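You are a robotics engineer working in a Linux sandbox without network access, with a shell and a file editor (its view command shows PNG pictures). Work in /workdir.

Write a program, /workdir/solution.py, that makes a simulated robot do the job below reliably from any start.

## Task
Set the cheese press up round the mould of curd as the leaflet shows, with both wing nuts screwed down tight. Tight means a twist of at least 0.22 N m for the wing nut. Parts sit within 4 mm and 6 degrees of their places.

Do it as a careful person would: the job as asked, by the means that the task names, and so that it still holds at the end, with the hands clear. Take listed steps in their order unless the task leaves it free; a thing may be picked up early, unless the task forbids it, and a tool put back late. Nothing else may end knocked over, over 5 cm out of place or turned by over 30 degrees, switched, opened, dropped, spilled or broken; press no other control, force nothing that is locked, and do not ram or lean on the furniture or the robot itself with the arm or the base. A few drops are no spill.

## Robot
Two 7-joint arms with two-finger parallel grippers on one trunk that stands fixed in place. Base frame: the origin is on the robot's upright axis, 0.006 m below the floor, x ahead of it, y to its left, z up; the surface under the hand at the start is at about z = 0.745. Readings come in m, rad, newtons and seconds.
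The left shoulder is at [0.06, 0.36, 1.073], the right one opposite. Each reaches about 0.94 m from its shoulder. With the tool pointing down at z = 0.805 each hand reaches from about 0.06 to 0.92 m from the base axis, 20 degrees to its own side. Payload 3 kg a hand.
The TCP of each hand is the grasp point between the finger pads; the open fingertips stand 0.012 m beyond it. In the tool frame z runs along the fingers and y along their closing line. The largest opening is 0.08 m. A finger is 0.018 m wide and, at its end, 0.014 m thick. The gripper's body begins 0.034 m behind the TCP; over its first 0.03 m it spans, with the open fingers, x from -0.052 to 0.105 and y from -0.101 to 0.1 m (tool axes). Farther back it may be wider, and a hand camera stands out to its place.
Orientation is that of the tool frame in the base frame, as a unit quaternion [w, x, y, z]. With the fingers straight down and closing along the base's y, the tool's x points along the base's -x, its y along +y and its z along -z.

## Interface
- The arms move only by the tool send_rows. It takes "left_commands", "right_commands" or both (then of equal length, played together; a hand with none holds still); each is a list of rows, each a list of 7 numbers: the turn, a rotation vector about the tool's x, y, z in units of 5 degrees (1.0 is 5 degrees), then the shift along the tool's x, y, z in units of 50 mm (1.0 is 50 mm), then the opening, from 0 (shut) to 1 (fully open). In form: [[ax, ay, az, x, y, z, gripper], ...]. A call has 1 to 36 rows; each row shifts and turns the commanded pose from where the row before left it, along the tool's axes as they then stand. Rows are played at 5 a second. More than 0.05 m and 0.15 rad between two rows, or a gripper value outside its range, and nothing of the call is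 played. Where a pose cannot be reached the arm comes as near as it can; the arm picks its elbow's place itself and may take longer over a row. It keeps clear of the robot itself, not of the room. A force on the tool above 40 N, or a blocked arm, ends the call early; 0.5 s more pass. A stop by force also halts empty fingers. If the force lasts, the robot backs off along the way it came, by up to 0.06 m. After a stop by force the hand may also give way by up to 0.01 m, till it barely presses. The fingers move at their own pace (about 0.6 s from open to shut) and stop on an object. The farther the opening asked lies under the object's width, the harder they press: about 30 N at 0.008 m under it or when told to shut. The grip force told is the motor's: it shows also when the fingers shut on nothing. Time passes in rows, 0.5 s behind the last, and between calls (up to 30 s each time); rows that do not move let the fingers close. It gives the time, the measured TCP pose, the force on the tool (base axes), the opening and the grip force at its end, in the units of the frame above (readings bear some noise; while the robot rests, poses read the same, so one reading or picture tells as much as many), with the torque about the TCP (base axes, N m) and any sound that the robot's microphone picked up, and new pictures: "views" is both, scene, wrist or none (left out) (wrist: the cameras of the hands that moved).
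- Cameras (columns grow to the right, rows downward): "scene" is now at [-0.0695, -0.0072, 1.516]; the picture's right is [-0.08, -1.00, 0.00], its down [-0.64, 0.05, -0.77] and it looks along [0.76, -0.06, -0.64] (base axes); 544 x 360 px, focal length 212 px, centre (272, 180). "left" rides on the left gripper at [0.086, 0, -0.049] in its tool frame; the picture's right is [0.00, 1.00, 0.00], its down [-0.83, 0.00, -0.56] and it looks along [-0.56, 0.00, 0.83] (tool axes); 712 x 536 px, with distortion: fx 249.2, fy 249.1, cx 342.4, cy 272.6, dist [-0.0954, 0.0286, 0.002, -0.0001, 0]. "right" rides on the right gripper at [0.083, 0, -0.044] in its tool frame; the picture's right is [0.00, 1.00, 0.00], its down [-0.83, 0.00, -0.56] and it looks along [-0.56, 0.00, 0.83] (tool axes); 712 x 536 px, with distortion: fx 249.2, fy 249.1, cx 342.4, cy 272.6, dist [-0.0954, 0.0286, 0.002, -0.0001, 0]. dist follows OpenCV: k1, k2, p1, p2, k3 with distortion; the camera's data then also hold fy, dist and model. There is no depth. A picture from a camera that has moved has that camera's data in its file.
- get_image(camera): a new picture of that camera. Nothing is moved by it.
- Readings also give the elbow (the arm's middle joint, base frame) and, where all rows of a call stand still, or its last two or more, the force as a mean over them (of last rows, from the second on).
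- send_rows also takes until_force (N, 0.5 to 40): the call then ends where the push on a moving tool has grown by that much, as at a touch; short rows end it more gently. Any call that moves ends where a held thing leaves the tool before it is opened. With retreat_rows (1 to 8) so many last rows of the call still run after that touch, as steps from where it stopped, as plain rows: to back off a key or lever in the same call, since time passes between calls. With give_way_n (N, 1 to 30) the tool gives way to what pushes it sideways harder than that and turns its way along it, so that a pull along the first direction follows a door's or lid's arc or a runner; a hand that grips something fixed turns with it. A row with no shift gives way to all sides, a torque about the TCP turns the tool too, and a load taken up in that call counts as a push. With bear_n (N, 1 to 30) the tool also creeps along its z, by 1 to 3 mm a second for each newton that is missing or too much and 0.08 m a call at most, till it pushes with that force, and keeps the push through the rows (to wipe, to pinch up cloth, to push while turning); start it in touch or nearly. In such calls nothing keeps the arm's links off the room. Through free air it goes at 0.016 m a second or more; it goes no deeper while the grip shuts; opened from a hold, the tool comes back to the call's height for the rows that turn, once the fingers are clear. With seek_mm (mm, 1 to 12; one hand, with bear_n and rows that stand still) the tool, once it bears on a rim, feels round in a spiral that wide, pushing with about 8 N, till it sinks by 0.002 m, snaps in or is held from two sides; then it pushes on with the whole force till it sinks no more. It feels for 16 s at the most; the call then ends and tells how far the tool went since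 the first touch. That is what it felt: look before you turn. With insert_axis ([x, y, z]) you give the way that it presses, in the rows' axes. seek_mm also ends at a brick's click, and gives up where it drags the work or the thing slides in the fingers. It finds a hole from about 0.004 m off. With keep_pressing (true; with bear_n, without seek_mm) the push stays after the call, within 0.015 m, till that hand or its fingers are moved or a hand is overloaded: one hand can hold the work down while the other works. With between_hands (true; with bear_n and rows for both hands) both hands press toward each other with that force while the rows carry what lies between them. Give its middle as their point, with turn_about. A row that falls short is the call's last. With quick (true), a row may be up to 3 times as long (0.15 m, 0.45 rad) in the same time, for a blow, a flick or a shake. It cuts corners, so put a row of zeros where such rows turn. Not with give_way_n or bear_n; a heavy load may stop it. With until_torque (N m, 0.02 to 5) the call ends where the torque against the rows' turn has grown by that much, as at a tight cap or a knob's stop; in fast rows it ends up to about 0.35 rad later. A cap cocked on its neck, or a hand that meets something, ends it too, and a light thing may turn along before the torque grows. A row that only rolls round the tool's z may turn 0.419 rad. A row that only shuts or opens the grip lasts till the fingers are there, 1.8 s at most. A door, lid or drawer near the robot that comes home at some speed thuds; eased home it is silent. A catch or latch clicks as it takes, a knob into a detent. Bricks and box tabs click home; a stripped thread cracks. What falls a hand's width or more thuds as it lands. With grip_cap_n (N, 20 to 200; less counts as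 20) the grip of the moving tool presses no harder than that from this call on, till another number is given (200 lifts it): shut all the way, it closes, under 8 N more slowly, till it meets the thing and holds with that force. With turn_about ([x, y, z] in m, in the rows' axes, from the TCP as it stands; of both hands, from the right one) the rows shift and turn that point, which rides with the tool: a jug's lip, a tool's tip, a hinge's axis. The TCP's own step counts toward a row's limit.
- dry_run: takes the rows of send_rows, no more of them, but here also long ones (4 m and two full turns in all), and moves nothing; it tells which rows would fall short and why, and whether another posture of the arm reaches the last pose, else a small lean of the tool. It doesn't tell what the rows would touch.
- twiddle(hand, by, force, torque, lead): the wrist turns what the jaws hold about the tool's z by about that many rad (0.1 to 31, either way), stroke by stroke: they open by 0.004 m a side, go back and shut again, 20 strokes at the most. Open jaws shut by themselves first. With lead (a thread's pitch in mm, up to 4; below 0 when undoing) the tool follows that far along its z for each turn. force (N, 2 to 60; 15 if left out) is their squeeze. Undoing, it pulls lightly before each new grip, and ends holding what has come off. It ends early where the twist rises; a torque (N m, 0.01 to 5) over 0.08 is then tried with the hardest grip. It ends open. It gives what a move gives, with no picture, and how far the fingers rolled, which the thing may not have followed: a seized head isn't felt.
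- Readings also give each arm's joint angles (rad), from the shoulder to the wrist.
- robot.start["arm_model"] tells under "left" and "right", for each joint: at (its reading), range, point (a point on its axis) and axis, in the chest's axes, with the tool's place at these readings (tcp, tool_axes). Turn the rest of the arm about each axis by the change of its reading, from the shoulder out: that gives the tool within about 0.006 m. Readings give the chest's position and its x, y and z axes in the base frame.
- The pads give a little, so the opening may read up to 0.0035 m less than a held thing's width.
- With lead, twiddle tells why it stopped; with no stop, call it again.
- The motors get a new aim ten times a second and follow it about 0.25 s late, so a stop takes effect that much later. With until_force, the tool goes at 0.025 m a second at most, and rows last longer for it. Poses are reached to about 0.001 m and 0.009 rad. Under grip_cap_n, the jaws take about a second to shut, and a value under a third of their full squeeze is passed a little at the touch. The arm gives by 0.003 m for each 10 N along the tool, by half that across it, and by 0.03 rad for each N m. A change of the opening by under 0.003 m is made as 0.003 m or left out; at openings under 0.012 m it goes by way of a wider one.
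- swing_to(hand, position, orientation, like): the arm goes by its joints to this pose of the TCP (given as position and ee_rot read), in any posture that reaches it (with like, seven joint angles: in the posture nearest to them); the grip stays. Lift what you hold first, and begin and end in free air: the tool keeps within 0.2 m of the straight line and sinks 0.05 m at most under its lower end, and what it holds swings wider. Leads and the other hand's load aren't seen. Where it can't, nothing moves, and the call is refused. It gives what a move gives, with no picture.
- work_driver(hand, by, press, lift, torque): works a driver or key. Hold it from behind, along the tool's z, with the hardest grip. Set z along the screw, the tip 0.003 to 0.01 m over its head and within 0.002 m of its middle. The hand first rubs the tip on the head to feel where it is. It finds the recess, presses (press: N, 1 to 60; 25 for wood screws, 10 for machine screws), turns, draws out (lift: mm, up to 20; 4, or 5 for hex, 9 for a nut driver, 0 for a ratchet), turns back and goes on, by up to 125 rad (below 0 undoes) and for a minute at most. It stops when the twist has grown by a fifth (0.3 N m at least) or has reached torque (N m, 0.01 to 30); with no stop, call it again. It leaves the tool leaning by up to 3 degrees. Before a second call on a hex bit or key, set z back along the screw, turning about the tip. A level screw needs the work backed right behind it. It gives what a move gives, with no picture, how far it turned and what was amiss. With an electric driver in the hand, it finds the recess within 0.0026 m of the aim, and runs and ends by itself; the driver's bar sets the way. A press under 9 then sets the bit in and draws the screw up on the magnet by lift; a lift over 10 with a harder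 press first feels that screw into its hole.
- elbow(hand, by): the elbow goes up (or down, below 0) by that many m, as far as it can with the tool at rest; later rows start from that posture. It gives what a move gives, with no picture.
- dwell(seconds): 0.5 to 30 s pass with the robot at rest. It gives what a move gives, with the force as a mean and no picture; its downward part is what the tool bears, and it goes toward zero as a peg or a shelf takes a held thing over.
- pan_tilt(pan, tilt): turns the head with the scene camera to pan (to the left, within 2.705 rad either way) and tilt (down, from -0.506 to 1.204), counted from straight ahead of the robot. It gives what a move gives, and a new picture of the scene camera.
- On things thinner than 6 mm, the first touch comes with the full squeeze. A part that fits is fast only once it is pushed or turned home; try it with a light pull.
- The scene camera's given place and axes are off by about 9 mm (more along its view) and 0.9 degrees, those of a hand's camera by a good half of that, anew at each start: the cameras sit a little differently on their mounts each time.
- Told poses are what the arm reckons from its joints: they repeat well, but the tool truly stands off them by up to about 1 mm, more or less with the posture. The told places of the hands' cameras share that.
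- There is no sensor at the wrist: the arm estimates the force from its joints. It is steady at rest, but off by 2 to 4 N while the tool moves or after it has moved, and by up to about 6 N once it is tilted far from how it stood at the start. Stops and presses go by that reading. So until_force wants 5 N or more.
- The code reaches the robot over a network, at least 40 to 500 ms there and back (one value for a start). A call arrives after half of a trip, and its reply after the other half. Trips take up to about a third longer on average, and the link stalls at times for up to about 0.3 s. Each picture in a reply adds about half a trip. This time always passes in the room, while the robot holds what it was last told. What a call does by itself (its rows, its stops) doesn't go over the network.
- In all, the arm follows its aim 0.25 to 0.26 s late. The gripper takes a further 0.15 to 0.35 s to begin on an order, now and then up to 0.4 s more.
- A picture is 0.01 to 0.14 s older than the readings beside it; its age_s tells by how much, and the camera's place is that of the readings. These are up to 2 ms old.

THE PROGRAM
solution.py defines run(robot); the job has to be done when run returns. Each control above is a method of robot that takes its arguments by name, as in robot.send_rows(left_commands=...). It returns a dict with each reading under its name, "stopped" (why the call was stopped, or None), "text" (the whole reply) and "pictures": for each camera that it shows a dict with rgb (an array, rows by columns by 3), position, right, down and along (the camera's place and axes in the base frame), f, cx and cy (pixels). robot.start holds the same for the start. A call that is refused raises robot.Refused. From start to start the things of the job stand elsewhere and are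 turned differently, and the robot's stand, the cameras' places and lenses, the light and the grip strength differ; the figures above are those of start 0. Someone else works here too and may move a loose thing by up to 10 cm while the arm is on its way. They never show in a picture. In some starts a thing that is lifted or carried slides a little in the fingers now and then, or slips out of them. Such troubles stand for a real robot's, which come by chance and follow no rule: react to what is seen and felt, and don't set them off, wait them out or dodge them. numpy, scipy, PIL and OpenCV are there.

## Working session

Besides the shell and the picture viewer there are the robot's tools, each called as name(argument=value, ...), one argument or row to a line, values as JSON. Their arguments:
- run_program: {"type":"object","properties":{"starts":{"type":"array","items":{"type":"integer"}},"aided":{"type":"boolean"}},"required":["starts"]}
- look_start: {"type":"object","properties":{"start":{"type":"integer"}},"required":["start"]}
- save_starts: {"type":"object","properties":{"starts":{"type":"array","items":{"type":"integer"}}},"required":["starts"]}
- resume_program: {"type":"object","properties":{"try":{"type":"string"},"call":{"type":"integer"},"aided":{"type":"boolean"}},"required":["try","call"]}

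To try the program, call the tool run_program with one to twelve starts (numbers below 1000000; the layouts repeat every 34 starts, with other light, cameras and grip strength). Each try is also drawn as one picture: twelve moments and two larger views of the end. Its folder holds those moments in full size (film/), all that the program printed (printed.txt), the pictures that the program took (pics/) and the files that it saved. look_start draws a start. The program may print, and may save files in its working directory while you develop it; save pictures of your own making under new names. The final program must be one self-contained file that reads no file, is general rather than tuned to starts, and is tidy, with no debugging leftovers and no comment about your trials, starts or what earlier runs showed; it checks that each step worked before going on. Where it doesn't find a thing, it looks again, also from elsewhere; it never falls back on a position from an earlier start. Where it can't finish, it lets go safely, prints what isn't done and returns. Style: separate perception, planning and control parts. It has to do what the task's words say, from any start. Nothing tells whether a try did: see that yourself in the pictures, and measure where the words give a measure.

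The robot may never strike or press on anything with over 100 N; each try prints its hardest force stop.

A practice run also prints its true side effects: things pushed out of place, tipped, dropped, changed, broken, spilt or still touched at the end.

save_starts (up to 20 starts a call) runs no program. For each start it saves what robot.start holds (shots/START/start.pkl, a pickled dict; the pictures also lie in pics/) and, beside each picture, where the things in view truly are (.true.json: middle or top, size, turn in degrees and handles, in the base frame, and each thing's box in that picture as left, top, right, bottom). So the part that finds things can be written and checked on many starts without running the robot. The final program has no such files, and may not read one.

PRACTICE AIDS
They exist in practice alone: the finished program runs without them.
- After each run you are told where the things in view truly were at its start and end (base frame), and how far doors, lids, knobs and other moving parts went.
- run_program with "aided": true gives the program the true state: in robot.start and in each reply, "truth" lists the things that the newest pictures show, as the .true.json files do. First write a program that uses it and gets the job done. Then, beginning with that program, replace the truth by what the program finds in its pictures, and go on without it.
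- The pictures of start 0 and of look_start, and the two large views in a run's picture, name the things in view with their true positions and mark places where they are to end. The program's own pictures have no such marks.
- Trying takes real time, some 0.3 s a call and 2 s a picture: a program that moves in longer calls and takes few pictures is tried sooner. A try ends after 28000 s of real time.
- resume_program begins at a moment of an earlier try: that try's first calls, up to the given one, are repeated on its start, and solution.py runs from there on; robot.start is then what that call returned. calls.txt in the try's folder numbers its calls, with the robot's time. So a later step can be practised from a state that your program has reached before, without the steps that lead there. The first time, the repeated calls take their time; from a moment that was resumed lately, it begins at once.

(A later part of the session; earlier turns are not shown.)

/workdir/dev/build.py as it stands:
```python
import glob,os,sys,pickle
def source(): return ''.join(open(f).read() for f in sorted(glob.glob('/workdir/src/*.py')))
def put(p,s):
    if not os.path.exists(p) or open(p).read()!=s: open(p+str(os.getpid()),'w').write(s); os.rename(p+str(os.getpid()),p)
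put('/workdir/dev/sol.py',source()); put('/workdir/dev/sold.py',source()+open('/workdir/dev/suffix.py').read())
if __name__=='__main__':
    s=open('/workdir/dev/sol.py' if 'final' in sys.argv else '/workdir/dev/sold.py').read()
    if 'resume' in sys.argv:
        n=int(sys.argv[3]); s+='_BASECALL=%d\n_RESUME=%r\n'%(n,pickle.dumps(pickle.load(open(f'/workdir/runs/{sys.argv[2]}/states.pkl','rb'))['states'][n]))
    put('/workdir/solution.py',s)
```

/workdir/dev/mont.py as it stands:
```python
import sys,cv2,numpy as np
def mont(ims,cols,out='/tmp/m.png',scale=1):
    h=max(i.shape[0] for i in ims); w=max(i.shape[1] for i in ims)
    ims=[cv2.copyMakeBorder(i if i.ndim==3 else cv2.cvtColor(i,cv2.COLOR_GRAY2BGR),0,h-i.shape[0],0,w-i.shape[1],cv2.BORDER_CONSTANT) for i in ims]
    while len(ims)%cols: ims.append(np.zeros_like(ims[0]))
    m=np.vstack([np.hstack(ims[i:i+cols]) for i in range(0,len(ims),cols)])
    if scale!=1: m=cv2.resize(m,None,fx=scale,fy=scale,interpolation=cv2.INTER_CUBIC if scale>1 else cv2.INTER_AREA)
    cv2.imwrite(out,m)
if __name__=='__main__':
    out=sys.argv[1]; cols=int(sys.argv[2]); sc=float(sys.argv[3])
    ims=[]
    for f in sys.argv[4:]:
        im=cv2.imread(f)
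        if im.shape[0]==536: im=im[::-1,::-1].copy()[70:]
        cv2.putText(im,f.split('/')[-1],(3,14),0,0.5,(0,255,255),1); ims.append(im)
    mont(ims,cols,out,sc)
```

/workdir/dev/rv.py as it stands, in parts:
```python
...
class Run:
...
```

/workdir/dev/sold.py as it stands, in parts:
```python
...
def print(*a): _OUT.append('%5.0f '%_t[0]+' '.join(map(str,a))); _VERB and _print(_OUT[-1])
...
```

run_program(
  starts=[0],
  aided=true,
)

```text
start 0: the program ran to its end; ended at 59 s after 22 calls; force stops 0; side effects: none; picture: runs/020_start0/film.png
truly, at the start (base frame, m): cheese press base middle [0.721, -0.097, 0.868], turned -105.0 degrees; whey tray middle [0.658, 0.146, 0.758], turned -108.0 degrees; cheese mould middle [0.833, 0.143, 0.786], turned -64.0 degrees; follower disc middle [0.778, 0.309, 0.761], turned -109.0 degrees; pusher block middle [0.666, 0.287, 0.775], turned -117.0 degrees; pressure bar middle [0.851, -0.09, 0.754], turned -95.0 degrees; gauge pin middle [0.745, -0.446, 0.794], turned -95.0 degrees; press spring middle [0.756, -0.306, 0.773], turned -95.0 degrees; press spring middle [0.751, -0.376, 0.773], turned -95.0 degrees; top bar middle [0.848, -0.396, 0.753], turned -95.0 degrees; steel washer middle [0.687, -0.3, 0.765], turned -95.0 degrees; steel washer middle [0.681, -0.37, 0.765], turned -95.0 degrees; wing nut middle [0.622, -0.295, 0.764], turned -95.0 degrees; wing nut middle [0.616, -0.365, 0.764], turned -95.0 degrees; fittings board middle [0.686, -0.366, 0.762], turned -95.0 degrees
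truly, at the end (base frame, m): cheese press base middle [0.721, -0.097, 0.868], turned -105.0 degrees; whey tray middle [0.658, 0.146, 0.758], turned -108.0 degrees; cheese mould middle [0.833, 0.143, 0.786], turned -64.0 degrees; follower disc middle [0.778, 0.309, 0.761], turned -109.0 degrees; pusher block middle [0.666, 0.287, 0.775], turned -117.0 degrees; pressure bar middle [0.851, -0.09, 0.754], turned -95.0 degrees; gauge pin middle [0.745, -0.446, 0.794], turned -95.0 degrees; press spring middle [0.756, -0.306, 0.773], turned -95.0 degrees; press spring middle [0.751, -0.376, 0.773], turned -95.0 degrees; top bar middle [0.848, -0.396, 0.753], turned -95.0 degrees; steel washer middle [0.687, -0.3, 0.765], turned -95.0 degrees; steel washer middle [0.681, -0.37, 0.765], turned -95.0 degrees; wing nut middle [0.622, -0.295, 0.764], turned -95.0 degrees; wing nut middle [0.616, -0.365, 0.764], turned -95.0 degrees; fittings board middle [0.686, -0.366, 0.762], turned -95.0 degrees
go 3.1 [0.035, 0.031, -0.035, 2.007, 0.003, 1.105, -1.504] [0.6199, -0.3595, 1.0801] None
go 6.4 [0.415, 0.806, 0.117, 0.897, -0.093, 1.44, -0.801] [0.7404, -0.0111, 1.0585] None
go 9.4 [0.22, 0.04, -0.117, 1.995, 0.014, 1.108, 0.101] [0.6195, -0.3008, 1.0797] None
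go 11.4 [0.33, 0.375, -0.063, 1.588, 0.021, 1.183, 0.607] [0.7007, -0.1787, 1.059] None
down 13.5 [1.079, 0.602, -1.031, 1.567, 0.529, 1.281, 0.312] [0.7003, -0.1785, 1.0598] None
go 17.1 [0.925, -0.649, -1.056, 2.269, -0.576, 1.281, -0.194] [0.4992, -0.5006, 1.0996] None
up 18.9 [0.34, -0.342, -0.597, 2.297, -0.204, 1.141, -0.489] [0.4995, -0.4995, 1.0994] None
1, 1.0731]
chest axes: [[1.0, 0.0001, 0.0], [-0.0001, 1.0, -0.0001], [0.0, 0.0001, 1.0]]
head pan, tilt: [-0.077, 0.698]
go 23.6 [0.588, 0.815, -0.216, 0.894, 0.155, 1.449, -0.89] [0.7397, -0.0106, 1.058] None
up 24.7 [0.586, 0.819, -0.216, 0.883, 0.155, 1.452, -0.888] [0.7408, -0.0106, 1.0586] None
go 29.3 [0.328, -0.339, -0.583, 2.29, -0.204, 1.15, -0.494] [0.4997, -0.5002, 1.1015] None
swing 30.3 [0.328, -0.339, -0.583, 2.29, -0.202, 1.148, -0.494] [0.4998, -0.5003, 1.1019] None
go 32.9 [0.553, 0.037, -0.557, 2.011, 0.017, 1.101, -1.515] [0.6198, -0.3594, 1.0791] None
go 36.3 [0.642, 0.838, -0.337, 0.864, 0.244, 1.473, -0.916] [0.741, -0.0114, 1.0612] None
go 39.2 [0.778, 0.058, -0.684, 1.995, 0.051, 1.105, 0.066] [0.6208, -0.2993, 1.0775] None
go 41.0 [0.813, 0.442, -0.653, 1.588, 0.279, 1.206, 0.456] [0.7001, -0.1809, 1.0611] None
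down 42.6 [1.131, 0.653, -1.122, 1.569, 0.604, 1.302, 0.272] [0.7002, -0.1808, 1.0605] None
go 45.7 [0.709, 0.473, -1.127, 1.651, 0.44, 1.302, -0.841] [0.6785, -0.4995, 1.101] None
up 47.2 [0.463, 0.33, -0.789, 1.663, 0.243, 1.248, -0.717] [0.6784, -0.5002, 1.1009] None
1, 1.0731]
chest axes: [[1.0, -0.0001, 0.0], [0.0001, 1.0, 0.0001], [0.0, -0.0001, 1.0]]
head pan, tilt: [-0.077, 0.698]
go 51.4 [0.648, 0.817, -0.332, 0.902, 0.243, 1.452, -0.927] [0.7386, -0.0104, 1.0602] None
up 52.5 [0.648, 0.815, -0.33, 0.906, 0.244, 1.449, -0.927] [0.7384, -0.01, 1.0602] None
go 56.6 [0.41, 0.318, -0.724, 1.658, 0.216, 1.25, -0.705] [0.6799, -0.4988, 1.1024] None
swing 58.9 [-0.23, 0.25, 0.01, 1.658, -0.003, 1.236, -0.565] [0.6798, -0.4988, 1.1027] None
```

```bash
cd /workdir/dev && python - <<'E'
from rv import *
R=Run('017_start4')
for n,k,x in R.L[-5:]:
    if 'time_s' in x: print(x['time_s'],len(k['right_commands']),x['right_position'],x['right_gripper_width'],x['right_gripper_force'],x['stopped'],[ (t['centre'],t['tilt']) for t in x.get('truth',[]) if t['name']=='top bar'])
im=[cv2.imread(f) for f in sorted(glob.glob(R.dir+'/film/*'))]; print(sorted(glob.glob(R.dir+'/film/*'))[-3:])
f=cv2.imread(R.dir+'/film.png'); cv2.imwrite('/tmp/m.png',f[600:,640:])
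E
```

```text
708.3 2 [0.8394, -0.4236, 0.7584] 0.0356 28.1 None [([0.84, -0.399, 0.752], 0)]
710.4 4 [0.8394, -0.4243, 0.778] 0.0356 27.8 None [([0.84, -0.4, 0.771], 0)]
711.8 2 [0.8358, -0.4099, 0.8069] 0.0356 28.5 None [([0.836, -0.386, 0.8], 0)]
714.4 25 [0.7943, -0.2622, 0.882] 0.0 19.6 stopped in row 9 (right hand): the held thing left the tool; the commanded pose is now the measured one [([0.807, -0.271, 0.757], 7)]
['/workdir/runs/017_start4/film/09_472s.png', '/workdir/runs/017_start4/film/10_596s.png', '/workdir/runs/017_start4/film/11_715s.png']
```

View /tmp/m.png

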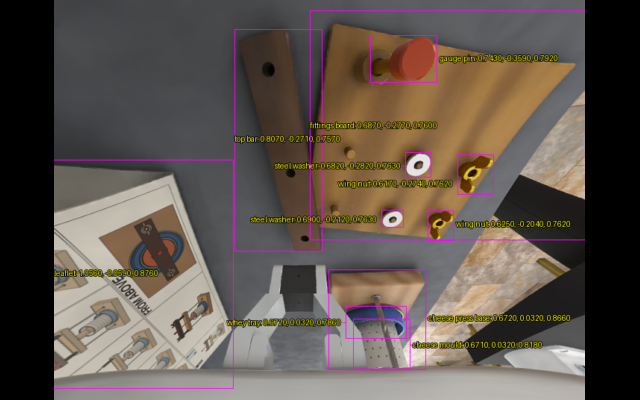

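```bash
cd /workdir && ls && wc -l src/* && cat src/a_geometry.py src/b_shapes.py
```

```text
data
dev
pics
runs
shots
solution.py
src
start0
  303 src/a_geometry.py
   91 src/b_shapes.py
  338 src/c_vision.py
  216 src/d_scene.py
  468 src/e_planning.py
  490 src/f_control.py
 1906 total
"""Set the cheese press up round the mould of curd, in the order of its leaflet.

Tray, mould, follower, pusher, pressure bar, springs, top bar, washers, wing nuts, gauge pin.

The file has five parts: geometry, the shapes of the things, perception, planning and control.
Lengths are in metres and angles in degrees, unless a name says otherwise.
"""
import heapq
import itertools
from contextlib import contextmanager
from dataclasses import dataclass, replace
from functools import cached_property

import cv2
import numpy as np
from scipy.optimize import differential_evolution, least_squares
from scipy.spatial.transform import Rotation

# =====================================================================================
# Geometry
# =====================================================================================

X, Y, Z = np.eye(3)


def first(pair):
    return pair[0]


def norm(v):
    return np.sqrt(np.einsum("...i,...i", v, v))


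def unit(v):
    return v / np.maximum(norm(v), 1e-12)[..., None]


def cross(a, b):
    return np.array([a[1] * b[2] - a[2] * b[1], a[2] * b[0] - a[0] * b[2], a[0] * b[1] - a[1] * b[0]])


def flat(v):
    """The level part of a vector."""
    return v * [1.0, 1.0, 0.0]


def spin(vector):
    return cv2.Rodrigues(np.array(vector, float))[0]


def turn(axis, degrees):
    return spin(np.radians(degrees) * np.asarray(axis, float))


def rotvec(matrix):
    return Rotation.from_matrix(matrix).as_rotvec()


def bearing(v):
    return float(np.degrees(np.arctan2(v[1], v[0])))


def heading(degrees):
    return np.array([np.cos(np.radians(degrees)), np.sin(np.radians(degrees)), 0.0])


def wrap(degrees, period=360.0):
    return (degrees + period / 2) % period - period / 2


def angle_between(a, b):
    return float(np.degrees(np.arccos(np.clip(unit(a) @ unit(b), -1, 1))))


def aligning(a, b):
    """The smallest rotation that takes direction a to direction b."""
    return turn(unit(cross(a, b)), angle_between(a, b))


def lattice(*axes):
    return np.stack(np.meshgrid(*axes, indexing="ij"), -1).reshape(-1, len(axes))


def span(half, step):
    n = int(round(half / step))
    return np.arange(-n, n + 1) * step


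class Pose:
    """A frame: its origin p and its axes, the columns of R."""

    def __init__(self, p=(0, 0, 0), R=None):
        self.p = np.array(p, float)
        self.R = np.eye(3) if R is None else R

    def __matmul__(self, other):
        return Pose(self.p + self.R @ other.p, self.R @ other.R)

    def __add__(self, shift):
        return Pose(self.p + shift, self.R)

    def inverse(self):
        return Pose(-self.R.T @ self.p, self.R.T)

    def outer(self, points):
        """Points of this frame, given in the frame that it stands in."""
        return np.asarray(points, float) @ self.R.T + self.p

    def inner(self, points):
        return (np.asarray(points, float) - self.p) @ self.R

    def turned(self, rotation, about):
        return Pose(about + rotation @ (self.p - about), rotation @ self.R)

    def toward(self, other, share):
        return Pose(self.p + share * (other.p - self.p),
                    self.R @ spin(share * rotvec(self.R.T @ other.R)))

    def angle_to(self, other):
        return float(np.degrees(norm(rotvec(self.R.T @ other.R))))

    @property
    def yaw(self):
        return bearing(self.R[:, 0])

    @property
    def tilt(self):
        return angle_between(self.R[:, 2], Z)


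def standing(point, yaw=0.0):
    return Pose(point, turn(Z, yaw))


def segment(a, b, spacing, trim=0.05):
    """Points along a straight edge, with their tangents."""
    count = int(np.clip(norm(b - a) / spacing, 2, 40))
    shares = trim + (1 - 2 * trim) * (np.arange(count) + 0.5) / count
    return a + shares[:, None] * (b - a), np.tile(unit(b - a), (count, 1))


def circle(centre, radius, spacing):
    """Points along a level circle, with their tangents."""
    count = int(np.clip(2 * np.pi * radius / spacing, 12, 90))
    a = 2 * np.pi * (np.arange(count) + 0.5) / count
    out = np.stack([np.cos(a), np.sin(a), 0 * a], -1)
    return centre + radius * out, np.cross(Z, out)


def joined(pieces):
    return tuple(np.concatenate(column) for column in zip(*pieces))


def slab_crossing(start, step, half):
    """Where the lines start + t * step enter and leave the band within +-half."""
    step = np.where(abs(step) < 1e-12, 1e-12, step)
    a, b = (-half - start) / step, (half - start) / step
    return np.minimum(a, b), np.maximum(a, b)


def outside_distance(excess):
    """Signed distance to a solid, from how far a point lies beyond it along each axis."""
    return norm(np.maximum(excess, 0)) + np.minimum(excess.max(-1), 0)


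class Cylinder:
    """An upright cylinder. One without a colour is not looked for in pictures."""

    def __init__(self, radius, low, high, colour=None, x=0.0, y=0.0):
        self.radius, self.half, self.colour = radius, (high - low) / 2, colour
        self.centre = np.array([x, y, (low + high) / 2])

    def distance(self, points):
        q = points - self.centre
        return outside_distance(
            np.stack([norm(q[..., :2]) - self.radius, abs(q[..., 2]) - self.half], -1))

    def crossing(self, eye, points, grow):
        o, d = eye - self.centre, points - eye
        a = (d[..., :2] ** 2).sum(-1) + 1e-14
        b = d[..., :2] @ o[:2] / a
        root = np.sqrt(np.maximum(b * b - (o[:2] @ o[:2] - (self.radius + grow) ** 2) / a, 0))
        enter, leave = slab_crossing(o[2], d[..., 2], self.half + grow)
        return np.maximum(enter, -b - root), np.minimum(leave, -b + root)

    def edges(self, eye, spacing):
        up = self.half * Z
        found = [circle(self.centre + s * up, self.radius, spacing) for s in (-1, 1)]
        away = flat(eye - self.centre)
        if norm(away) > 1.5 * self.radius:
            opening = np.degrees(np.arccos(self.radius / norm(away)))
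            for s in (-1, 1):
                side = self.centre + self.radius * heading(bearing(away) + s * opening)
                found.append(segment(side - up, side + up, spacing))
        return found

    def skin(self, spacing):
        levels = np.linspace(-self.half, self.half, int(2 * self.half / spacing) + 2)
        return np.vstack([circle(self.centre + z * Z, self.radius, spacing)[0] for z in levels])


class Box:
    """A box round a frame's origin. One without a colour is not looked for in pictures."""

    def __init__(self, size, centre, colour=None, R=None):
        self.half, self.frame, self.colour = np.array(size) / 2, Pose(centre, R), colour

    def distance(self, points):
        return outside_distance(abs(self.frame.inner(points)) - self.half)

    def crossing(self, eye, points, grow):
        o = self.frame.inner(eye)
        enter, leave = slab_crossing(o, self.frame.inner(points) - o, self.half + grow)
        return enter.max(-1), leave.min(-1)

    def corner_pairs(self):
        for axis, signs in itertools.product(range(3), lattice([-1, 1], [-1, 1])):
            yield [self.frame.outer(np.insert(signs, axis, end) * self.half) for end in (-1, 1)]

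    def edges(self, eye, spacing):
        return [segment(a, b, spacing) for a, b in self.corner_pairs() if norm(b - a) > spacing]

    def skin(self, spacing):
        return np.unique(np.vstack([np.linspace(a, b, int(norm(b - a) / spacing) + 2)
                                    for a, b in self.corner_pairs()]), axis=0)


class Shape:
    """Solids, and level rings (centre, radius) that show on them, in a thing's own frame.

    That frame has its origin under the middle of the thing, z up and x along it.
    """

    def __init__(self, name, solids, rings=(), period=0, mark=None, crispness=0.8):
        self.name, self.solids, self.rings = name, solids, rings
        self.crispness = crispness  # the share of its outline that shows as edges in a picture
        self.mark = mark or solids[0]  # the solid whose colour gives the thing away
        alike = [s for s in solids[1:] if s.colour == self.mark.colour]
        skins = [s.skin(0.01) for s in (self.mark, *alike)]
        self.core = np.vstack([0.8 * skin + 0.2 * skin.mean(0) for skin in skins])
        self.period = period  # the turn after which it looks the same; 0 if it is round
        self.skin = np.vstack([s.skin(0.015) for s in solids])
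        self.height = self.skin[:, 2].max()
        self.middle = self.height / 2 * Z
        self.extent = norm(self.skin - self.middle).max()

    def distance(self, points):
        return np.min([s.distance(points) for s in self.solids], axis=0)

    def hides(self, eye, points, grow, upto=1.0, coloured=None):
        """Which of the sight lines from the eye to the points pass through the solids."""
        hidden = np.zeros(points.shape[:-1], bool)
        for solid in self.solids:
            if coloured in (None, bool(solid.colour)):
                enter, leave = solid.crossing(eye, points, grow)
                hidden |= np.maximum(enter, 0) < np.minimum(leave, upto)
        return hidden

    def outline(self, eye, spacing):
        """Points and tangents of the edges that an eye at this place sees."""
        pieces = [e for s in self.solids if s.colour for e in s.edges(eye, spacing)]
        pieces += [circle(np.array(centre), radius, spacing) for centre, radius in self.rings]
        points, tangents = joined(pieces)
        seen = ~(self.hides(eye, points, -0.0001, coloured=True)
                 | self.hides(eye, points, 0.0008, upto=0.98, coloured=False))
        return points[seen], tangents[seen]


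@dataclass(eq=False)
class Thing:
    shape: Shape
    pose: Pose

    @property
    def middle(self):
        return self.pose.outer(self.shape.middle)

    @property
    def skin(self):
        return self.pose.outer(self.shape.skin)

    def at(self, pose):
        return Thing(self.shape, pose)

    def distance(self, points):
        return self.shape.distance(self.pose.inner(points))

    def hides(self, eye, points, grow, upto=1.0, coloured=None):
        return self.shape.hides(self.pose.inner(eye), self.pose.inner(points), grow, upto, coloured)

    def depth(self, eye, rays, grow):
        """How far the rays run from the eye to the thing; without end for those that miss it."""
        crossings = (solid.crossing(self.pose.inner(eye), self.pose.inner(eye + rays), grow)
                     for solid in self.shape.solids)
        return np.min([np.where((0 < enter) & (enter < leave), enter, np.inf)
                       for enter, leave in crossings], axis=0)


def same_looks(shape, pose):
    """The poses in which a part looks and fits as it does in this one."""
    return [pose @ standing((0, 0, 0), yaw) for yaw in range(0, 360, shape.period or 15)]


# =====================================================================================
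# The shapes of the things
# =====================================================================================

ROD_X = 0.088
ROD_TOP = 0.246
BASE_TOP = 0.030
NUT_DOWN = 0.2315  # the level of a nut that meets its washer
PITCH = 0.00125
BOARD_TOP = 0.008
PEDESTAL_TOP = 0.018
PAD_MIDDLE = 0.005  # beyond the TCP


def bar_shape(name, height, colour, holes):
    return Shape(name, [Box((0.2196, 0.0356, height - 0.0004), (0, 0, height / 2), colour)],
                 [((x, 0, height), 0.005 if x else 0.0045) for x in holes], period=180)


THREADS = Shape("threads", [Cylinder(0.0038, ROD_TOP - 0.014, ROD_TOP - 0.0008, "steel", x=x)
                            for x in (-ROD_X, ROD_X)],
                [((x, 0, ROD_TOP), 0.0031) for x in (-ROD_X, ROD_X)], period=180)
IRONWORK = Shape("rods and ring",
                 [*THREADS.solids,
                  *(Cylinder(radius, BASE_TOP, top, "steel", x=x) for x in (-ROD_X, ROD_X)
                    for radius, top in ((0.004, ROD_TOP - 0.021), (0.008, BASE_TOP + 0.0015)))],
                 [*THREADS.rings, ((0, 0, 0.036), 0.0675)], period=180)
BASE = Shape("press base",
             [Box((0.238, 0.148, 0.0278), (0, 0, BASE_TOP / 2), "wood"), *IRONWORK.solids],
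             IRONWORK.rings, period=180, crispness=0.65)
BOARD = Shape("fittings board", [Box((0.199, 0.199, 0.0074), (0, 0, BOARD_TOP / 2), "oak")],
              period=90)
LEAFLET = Shape("leaflet", [Box((0.42, 0.002, 0.297), (0, -0.028, 0.1325), "white",
                                turn(X, -27))],
                period=360, mark=Box((0.42, 0.02, 0.01), (0, -0.085, 0.005), "white"))
TRAY = Shape("whey tray", [Cylinder(0.0619, 0.001, 0.0235, "blue")], [((0, 0, 0.0235), 0.0581)])
MOULD = Shape("cheese mould", [Cylinder(0.045, 0.001, 0.0795, "cream")], [((0, 0, 0.0795), 0.0414)])
FOLLOWER = Shape("follower disc", [Cylinder(0.0401, 0.0005, 0.0095, "orange"),
                                   Cylinder(0.0108, 0.0095, 0.0308, "orange")])
PUSHER = Shape("pusher block", [Cylinder(0.020, 0, 0.0594, "wood")])
PRESSURE_BAR = bar_shape("pressure bar", 0.018, "wood", (-ROD_X, ROD_X))
TOP_BAR = bar_shape("top bar", 0.016, "walnut", (-ROD_X, 0, ROD_X))
BARS = (PRESSURE_BAR, TOP_BAR)
SPRING = Shape("press spring", [Cylinder(0.0099, 0.0022, 0.0387, "green")],
               [((0, 0, 0.0387), 0.0063)], crispness=0.66)
WASHER = Shape("steel washer", [Cylinder(0.0119, 0.0023, 0.0027, "steel")],
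               [((0, 0, 0.0027), 0.0046)])
NUT = Shape("wing nut", [Cylinder(0.0088, 0.0004, 0.0108, "brass"),
                         Box((0.011, 0.0036, 0.0124), (-0.0138, 0, 0.0142), "brass"),
                         Box((0.011, 0.0036, 0.0124), (0.0138, 0, 0.0142), "brass")],
            [((0, 0, 0.0108), 0.0048)], period=180, crispness=0.5)
PIN = Shape("gauge pin", [Cylinder(0.0079, 0.0683, 0.0817, "red"),
                          Cylinder(0.0035, 0, 0.068, "brass")], crispness=0.42)
FENCE = Shape("end of the known room", [Box((0.8, 0.2, 1.0), (0, -0.1, 0.5))])
SWEEP = Shape("room for a hand that turns a nut", [Cylinder(0.17, 0.02, 0.6)])
STANDS = {PIN: Shape("socket", [Cylinder(0.010, 0, 0.026)]),
          SPRING: Shape("peg", [Cylinder(0.004, 0, 0.026)]),
          WASHER: Shape("pedestal", [Cylinder(0.007, -0.010, -0.001), Cylinder(0.002, 0, 0.005)])}


@dataclass(frozen=True)
class Step:
    """A part's place in the press."""

    shape: Shape
    x: float  # along the base
    level: float  # of the part's foot above the table
    entry: float  # the level from which it has to be let straight down
    guide: Shape = BASE  # the thing that it is aimed by
    guide_level: float = 0.0

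    def place(self, base_pose):
        return base_pose @ Pose((self.x, 0, self.level))


def on_both_rods(shape, level):
    return [Step(shape, x, level, ROD_TOP) for x in (-ROD_X, ROD_X)]


STEPS = [Step(TRAY, 0, 0.031, 0.039),
         Step(MOULD, 0, 0.035, 0.055, TRAY, 0.031),
         Step(FOLLOWER, 0, 0.085, 0.115, MOULD, 0.035),
         Step(PUSHER, 0, 0.095, 0.117, FOLLOWER, 0.085),
         Step(PRESSURE_BAR, 0, 0.155, ROD_TOP),
         *on_both_rods(SPRING, 0.173),
         Step(TOP_BAR, 0, 0.213, ROD_TOP),
         *on_both_rods(WASHER, 0.229),
         *on_both_rods(NUT, 0.239),
         Step(PIN, 0, 0.173, 0.229, TOP_BAR, 0.213)]
```

```bash
cd /workdir && cat src/c_vision.py
```

```text
# =====================================================================================
# Perception
# =====================================================================================

ROUGH_TABLE = 0.74  # the table's height, to within some 0.015

# Tints against the grey table top in the same picture: brightness, red over green and green over
# blue, as logarithms. Then their spread in brightness, in saturation and in hue.
COLOURS = {
    "table": ((-0.05, 0.0, 0.0), (0.22, 0.04, 0.045)),
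    "wood": ((0.15, 0.24, 0.37), (0.50, 0.17, 0.11)),
    "oak": ((-0.03, 0.31, 0.53), (0.45, 0.20, 0.11)),
    "walnut": ((-0.52, 0.26, 0.21), (0.38, 0.16, 0.10)),
    "white": ((0.52, 0.06, 0.08), (0.30, 0.09, 0.07)),
    "cream": ((0.33, 0.05, 0.15), (0.35, 0.16, 0.08)),
    "blue": ((-0.25, -0.26, -0.35), (0.65, 0.24, 0.13)),
    "orange": ((-0.03, 0.58, 0.78), (0.50, 0.38, 0.30)),
    "green": ((-0.54, -0.56, 0.49), (0.70, 0.30, 0.25)),
    "steel": ((0.30, 0.05, 0.04), (0.55, 0.13, 0.09)),
    "brass": ((-0.30, 0.33, 1.08), (0.70, 0.30, 0.18)),
    "red": ((-0.25, 0.92, 0.20), (0.45, 0.32, 0.32)),
}


def resemblance(tints, colour):
    mean, spread = COLOURS[colour]
    return np.exp(-0.5 * norm((tints - mean) @ turn(X, bearing(mean[1:])) / spread) ** 2)


def sample(image, pixels):
    """The image's values at any array of pixel places."""
    places = pixels.reshape(-1, 2).astype(np.float32)
    padded = np.pad(places, ((0, 1024 - len(places) % 1024), (0, 0))).reshape(-1, 1024, 2)
    values = cv2.remap(image, padded, None, cv2.INTER_LINEAR, borderMode=cv2.BORDER_REPLICATE)
    tail = image.shape[2:]
    return values.reshape(-1, *tail)[:len(places)].reshape(*pixels.shape[:-1], *tail)


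def blurred(image, sigma):
    return cv2.GaussianBlur(image, (0, 0), sigma)


def hand_shape(gap):
    """What a hand hides from its own camera."""
    solids = [Box((0.044, 0.21, 0.08), (0, 0, -0.073))]
    for side in (-1, 1):
        solids += [Box((0.018, 0.0145, 0.019), (0, side * (gap / 2 + 0.0072), 0.003)),
                   Box((0.021, 0.020, 0.036), (0, side * (gap / 2 + 0.017), -0.021))]
    return Shape("hand", solids)


@dataclass
class Mount:
    """What is peculiar to a hand's camera."""

    error: Pose  # how it truly sits, in the frame that the robot tells for it
    grey: np.ndarray = None  # the tint that it gives the table
    place: Pose = None  # of that told frame on the tool


class View:
    """A picture of a hand's camera, with the pose and the opening of that hand."""

    def __init__(self, picture, mount, tool, gap):
        self.picture, self.mount = picture, mount
        axes = np.array([picture["right"], picture["down"], picture["along"]]).T
        self.told = Pose(picture["position"], spin(rotvec(axes)))
        self.hand = Thing(hand_shape(gap), self.told @ mount.place.inverse() if mount.place else tool)
        self.focal = np.array([picture["f"], picture.get("fy", picture["f"])])
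        self.centre = np.array([picture["cx"], picture["cy"]])
        self.lens = np.array(picture.get("dist", np.zeros(5)))
        self.size = np.array(picture["rgb"].shape[1::-1])
        self.load = None  # what the hand holds, where that hides things

    @property
    def eye(self):
        return self.told @ self.mount.error

    @cached_property
    def light(self):
        return blurred((self.picture["rgb"].astype(np.float32) / 255) ** 1.5, 0.7)

    @cached_property
    def tints(self):
        """The picture's brightness, red over green, and green over blue, as logarithms."""
        mixing = np.array([[1 / 3, 1, 0], [1 / 3, -1, 1], [1 / 3, 0, -1]], np.float32)
        return np.log(blurred(self.picture["rgb"].astype(np.float32), 0.8) + 10) @ mixing

    def table_tints(self):
        points = lattice(0.78 + span(0.24, 0.025), span(0.55, 0.025), [ROUGH_TABLE])
        return sample(self.tints, self.project(points[self.shows(points)]))

    @cached_property
    def grey(self):
        """The table's tint in this picture, whose exposure differs a little from the others'."""
        seen = np.vstack([self.table_tints(), np.tile(self.mount.grey, (15, 1))])
        return np.median(seen[norm((seen - self.mount.grey) / COLOURS["table"][1]) < 1.5], axis=0)

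    @cached_property
    def grain(self):
        """For each pixel, the doubled direction across an edge there; near zero if there is none."""
        logs = blurred(np.log(self.light + 0.02), 0.8)
        gx, gy = (cv2.Sobel(logs, -1, *order, scale=1 / 8) for order in ((1, 0), (0, 1)))
        xx, xy, yy = ((a * b).sum(-1) for a, b in ((gx, gx), (gx, gy), (gy, gy)))
        return blurred(np.dstack([xx - yy, 2 * xy]) / (xx + yy + 0.005)[..., None], 0.8)

    def project(self, points):
        """Pixel places; points behind the camera go far outside the picture."""
        q = self.eye.inner(points)
        x, y = (np.clip(q[..., i] / np.maximum(q[..., 2], 1e-6), -3, 3) for i in (0, 1))
        k1, k2, p1, p2, k3 = self.lens
        r = x * x + y * y
        stretch = 1 + r * (k1 + r * (k2 + r * k3)) + 2 * (p1 * y + p2 * x)
        return np.stack([x * stretch + p2 * r, y * stretch + p1 * r], -1) * self.focal + self.centre

    def rays(self, pixels):
        """Directions in the camera's own axes."""
        plain = ((pixels - self.centre) / self.focal)[:, None]
        plain = cv2.undistortPointsIter(plain, np.eye(3), self.lens, None, None, (3, 40, 1e-9))[:, 0]
        return unit(np.c_[plain, np.ones(len(plain))])

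    def shows(self, points, things=()):
        """Which of the points are in the picture, and hidden neither by the hand nor by things."""
        eye = self.eye.p
        shown = (abs(self.project(points) - self.size / 2) < self.size / 2 - 6).all(-1)
        sight = unit(points - eye)
        for thing in filter(None, (self.hand, self.load, *things)):
            to = thing.middle - eye
            near = shown & (to @ to - (sight @ to) ** 2 < thing.shape.extent ** 2)
            if near.any():
                shown[near] = ~(thing.hides(eye, points[near], 0.0008, 0.98, coloured=False)
                                | thing.hides(eye, points[near], -0.0005, 0.98, coloured=True))
        return shown

    def shows_plainly(self, thing, others):
        near = norm(self.eye.p - thing.middle) < min(20 * thing.shape.extent, 0.5)
        return near and self.shows(thing.pose.outer(thing.shape.core), others).mean() > 0.7

    def across(self, points, tangents):
        """The pixel places of edge points, and the directions across the edges there."""
        pixels = self.project(points)
        return pixels, unit(self.project(points + 1e-4 * tangents) - pixels)[:, ::-1] * [1, -1]

    def outline(self, thing, others=(), pixels=4):
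        """Points and tangents of the thing's edges that should show."""
        eye = thing.pose.inner(self.eye.p)
        points, tangents = thing.shape.outline(eye, pixels * norm(eye) / self.focal[0])
        points, tangents = thing.pose.outer(points), tangents @ thing.pose.R.T
        shown = self.shows(points, others)
        return points[shown], tangents[shown]

    def nearest_edges(self, points, tangents, reach):
        """For each edge point: the edge in the picture within reach, its normal, its clarity."""
        pixels, normals = self.across(points, tangents)
        steps = span(reach + 1, 0.5)
        light = sample(self.light, pixels[:, None] + steps[:, None] * normals[:, None])
        slope = norm((light[:, 2:] - light[:, :-2]) / (light.mean(1, keepdims=True) + 0.02))
        before, here, after, steps = slope[:, :-2], slope[:, 1:-1], slope[:, 2:], steps[2:-2]
        peaks = here * (here >= before) * (here > after)
        best = (np.sqrt(peaks) * (1 - 0.5 * (steps / reach) ** 2)).argmax(1)
        at = np.arange(len(best)), best
        offset = 0.25 * (after - before)[at] / np.maximum((2 * here - before - after)[at], 1e-6)
        found = pixels + (steps[best] + offset.clip(-0.5, 0.5))[:, None] * normals
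        return found, normals, np.clip((peaks[at] - 0.03) / 0.12, 0, 1)

    def edges_on(self, thing, count=700):
        """Points and tangents of the edges that the picture shows on a thing."""
        pixels = np.argwhere(norm(self.grain) > 0.45)[:, ::-1]
        points, tangents = self.cast(pixels, thing)
        some = slice(None, None, len(points) // count + 1)
        pixels, _, clarity = self.nearest_edges(points[some], tangents[some], 1.5)
        return self.cast(pixels[clarity > 0.5], thing)

    def cast(self, pixels, thing):
        """The points of a thing that these pixels show, and the way that the grain runs there."""
        eye, rays = self.eye, self.rays(pixels) @ self.eye.R.T
        depth = thing.depth(eye.p, rays, 0.0008)
        hit = depth < self.hand.depth(eye.p, rays, 0.002)
        across = np.arctan2(*sample(self.grain, pixels[hit]).T[::-1]) / 2
        along = np.stack([-np.sin(across), np.cos(across)], -1)
        return (eye.p + (depth[hit, None] + 0.0008) * rays[hit],
                unit(self.rays(pixels[hit] + along) @ eye.R.T - rays[hit]))

    def likeness(self, points, colour):
        """From 0 to 1: how like that colour the points look."""
        tints = sample(self.tints, self.project(points)) - self.grey
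        bare = 0 if colour == "steel" else resemblance(tints, "table")
        return resemblance(tints, colour) * (1 - bare)


# Edges of a finger, in mm: along the tool's x, outwards from the pad's face, along the tool's z.
FINGER_EDGES = np.array([
    [(8.7, 1.0, 9.6), (8.7, 9.4, 9.6)], [(8.7, 9.4, 9.6), (8.7, 14.2, 9.6)],
    [(8.7, 14.2, 9.6), (8.7, 14.3, -4.0)], [(8.7, 9.4, 9.6), (8.7, 9.5, -8.4)],
    [(8.7, 7.5, -6.5), (-8.7, 7.7, -6.4)], [(-8.7, 7.0, -5.9), (-8.7, 0.5, -5.7)],
    [(8.7, 14.3, -4.0), (10.4, 26.6, -25.1)], [(-8.7, 7.7, -6.4), (-10.3, 17.1, -22.3)],
]) / 1000


def matched_rays(views):
    """For each pair of views, the rays to features of the room that both show."""
    features = []
    for view in views:
        grey = cv2.cvtColor(view.picture["rgb"], cv2.COLOR_RGB2GRAY)
        above_fingers = int(view.project(view.hand.pose.outer((0, 0, 0.024)))[1])
        keys, marks = cv2.SIFT_create(contrastThreshold=0.015).detectAndCompute(
            grey[:above_fingers], None)
        if len(keys) > 10:
            features.append((view, view.rays(np.array([key.pt for key in keys]) - 0.25),
                             np.sqrt(marks / marks.sum(1, keepdims=True))))
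    for (a, rays_a, marks_a), (b, rays_b, marks_b) in itertools.combinations(features, 2):
        pairs = np.array([(best.queryIdx, best.trainIdx)
                          for best, second in cv2.BFMatcher().knnMatch(marks_a, marks_b, k=2)
                          if best.distance < 0.8 * second.distance])
        if len(pairs) > 5 and norm(a.told.p - b.told.p) > 0.03:
            yield a, b, rays_a[pairs[:, 0]], rays_b[pairs[:, 1]]


def commonest_tint(views):
    seen = np.vstack([view.table_tints() for view in views])[::len(views)]
    company = norm((seen[:, None] - seen) / COLOURS["table"][1]) < 1
    return np.median(seen[company[company.sum(1).argmax()]], axis=0)


def calibrate(views):
    """Find how a camera sits, from views with the hand wide open. Returns how well it fits.

    Rays to the same feature have to meet, and the fingers have to show where they are.
    """
    mount, matches = views[0].mount, list(matched_rays(views))
    mount.grey = commonest_tint(views)
    mean = np.mean([view.picture["rgb"] for view in views], axis=0)
    places = [view.hand.pose.inverse() @ view.told for view in views]
    mount.place = Pose(np.mean([place.p for place in places], axis=0),
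                       Rotation.from_matrix([place.R for place in places]).mean().as_matrix())
    still = View({**views[0].picture, "rgb": mean}, mount, Pose(), 0.08)
    still.told = mount.place
    points, tangents = joined([segment(*((edge + [0, 0.04, 0]) * [1, side, 1]), 0.0015, 0.15)
                               for edge in FINGER_EDGES for side in (-1, 1)])

    def ray_gaps(error):
        mount.error, gaps = Pose(error[:3], spin(error[3:])), [np.zeros(1)]
        for a, b, rays_a, rays_b in matches:
            rays_a, rays_b, line = rays_a @ a.eye.R.T, rays_b @ b.eye.R.T, b.eye.p - a.eye.p
            plane_a, plane_b = np.cross(line, rays_a), np.cross(line, rays_b)
            gaps.append((plane_a * rays_b).sum(1) / np.hypot(norm(plane_a), norm(plane_b)))
        return np.concatenate(gaps) * still.focal[0]

    def solve(error, limit, reach=None):
        good = abs(ray_gaps(error)) < limit
        found, normals, clarity = still.nearest_edges(points, tangents, reach or 1)

        def misfit(trial):
            gaps = ray_gaps(trial)[good]
            edges = ((still.project(points) - found) * normals).sum(1) * clarity * bool(reach)
            return np.r_[gaps, 0.5 * edges, trial / 0.05]

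        return least_squares(misfit, error, loss="cauchy", f_scale=limit / 4, x_scale=0.01).x

    error = solve(solve(np.zeros(6), 12), 4)
    mount.error = Pose(R=spin(error[3:]))
    shifts = lattice(span(0.012, 0.0008), span(0.012, 0.0008), span(0.024, 0.0012))
    error[:3] = shifts[edge_votes(still, points, tangents, -shifts @ still.told.R.T).argmax()]
    for reach in (4, 2, 1.5):
        error = solve(error, 2, reach)
    mount.error = Pose(error[:3], spin(error[3:]))
    return edge_votes(still, points, tangents, np.zeros((1, 3)))[0] / len(points)


def edge_votes(view, points, tangents, shifts):
    """For each shift, about how many of the edge points then lie on edges of their direction."""
    nx, ny = view.across(points, tangents)[1].T
    doubled = np.stack([nx * nx - ny * ny, 2 * nx * ny], -1)
    batches = np.array_split(shifts, len(shifts) // 2000 + 1)
    return np.concatenate([(sample(view.grain, view.project(points + batch[:, None])) * doubled)
                           .sum((1, 2)) for batch in batches])


def search(guesses, views, shifts, others=()):
    """Of the guessed things, each shifted in all the given ways, the one whose edges fit best."""
    results = []
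    for guess in guesses:
        outlines = [view.outline(guess, others, 6) for view in views]
        votes = sum(edge_votes(view, *outline, shifts) for view, outline in zip(views, outlines))
        votes /= sum(len(points) for points, _ in outlines) + 10
        results.append((votes.max(), guess.at(guess.pose + shifts[votes.argmax()])))
    return max(results, key=first)[1]


# How far a fit may shift a thing (m) and turn it (degrees), along and about three axes.
ON_ITS_SUPPORT = (0.01, 0.01, 0, 0, 0, 10)
ABOUT_LEVEL = (0.01, 0.01, 0.0003, 0, 0, 10)
UPRIGHT = (0.01, 0.01, 0.005, 0, 0, 10)
BY_A_HAIR = (0.0004, 0.0004, 0.0002, 0, 0, 0.1)


def fit(thing, views, freedom, others=(), axes=np.eye(3), pivot=None, reaches=(4, 3, 2, 1.5, 1.5)):
    """The thing, moved so that its edges lie on those in the views."""
    scale = np.r_[freedom[:3], np.radians(freedom[3:])]
    pivot = thing.middle if pivot is None else pivot
    change, moved = np.zeros(6), thing
    for reach in reaches:
        rows = []
        for view in views:
            points, tangents = view.outline(moved, others, 3)
            found, normals, clarity = view.nearest_edges(points, tangents, reach)
            pixels = view.project(points)
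            nudges = [*axes.T, *(np.cross(axis, points - pivot) for axis in axes.T)]
            effects = [((view.project(points + 1e-5 * nudge) - pixels) * normals).sum(1) / 1e-5
                       for nudge in nudges]
            rows.append((np.transpose(effects) * scale, ((found - pixels) * normals).sum(1), clarity))
        effects, gaps, clarity = joined(rows)
        step = np.zeros(6)
        for tolerance in reach * np.array([1, 0.5, 0.35, 0.35]):
            weighted = effects.T * clarity / (1 + ((gaps - effects @ step) / tolerance) ** 2)
            step = np.linalg.solve(weighted @ effects + np.eye(6), weighted @ gaps - change)
        change += step
        shift, twist = (change * scale).reshape(2, 3) @ axes.T
        moved = thing.at(thing.pose.turned(spin(twist), pivot) + shift)
    return moved


def agreement(thing, views, others=()):
    """About the share of the thing's outline that lies on edges in the views."""
    outlines = [view.outline(thing, others) for view in views]
    votes = sum(edge_votes(view, *outline, np.zeros((1, 3)))[0]
                for view, outline in zip(views, outlines))
    return max(votes, 0) / (4 + sum(len(points) for points, _ in outlines))


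def evidence(thing, views, others=()):
    """How well edges and colour bear out that the thing is there: about 1 if it is."""
    core = thing.pose.outer(thing.shape.core)
    likes = [view.likeness(core[view.shows(core, others)], thing.shape.mark.colour) for view in views]
    colour = np.interp(np.concatenate([[0.2], *likes]).mean(), [0, 0.25, 0.7], [0, 0.9, 1.05])
    return agreement(thing, views, others) / thing.shape.crispness * colour
```

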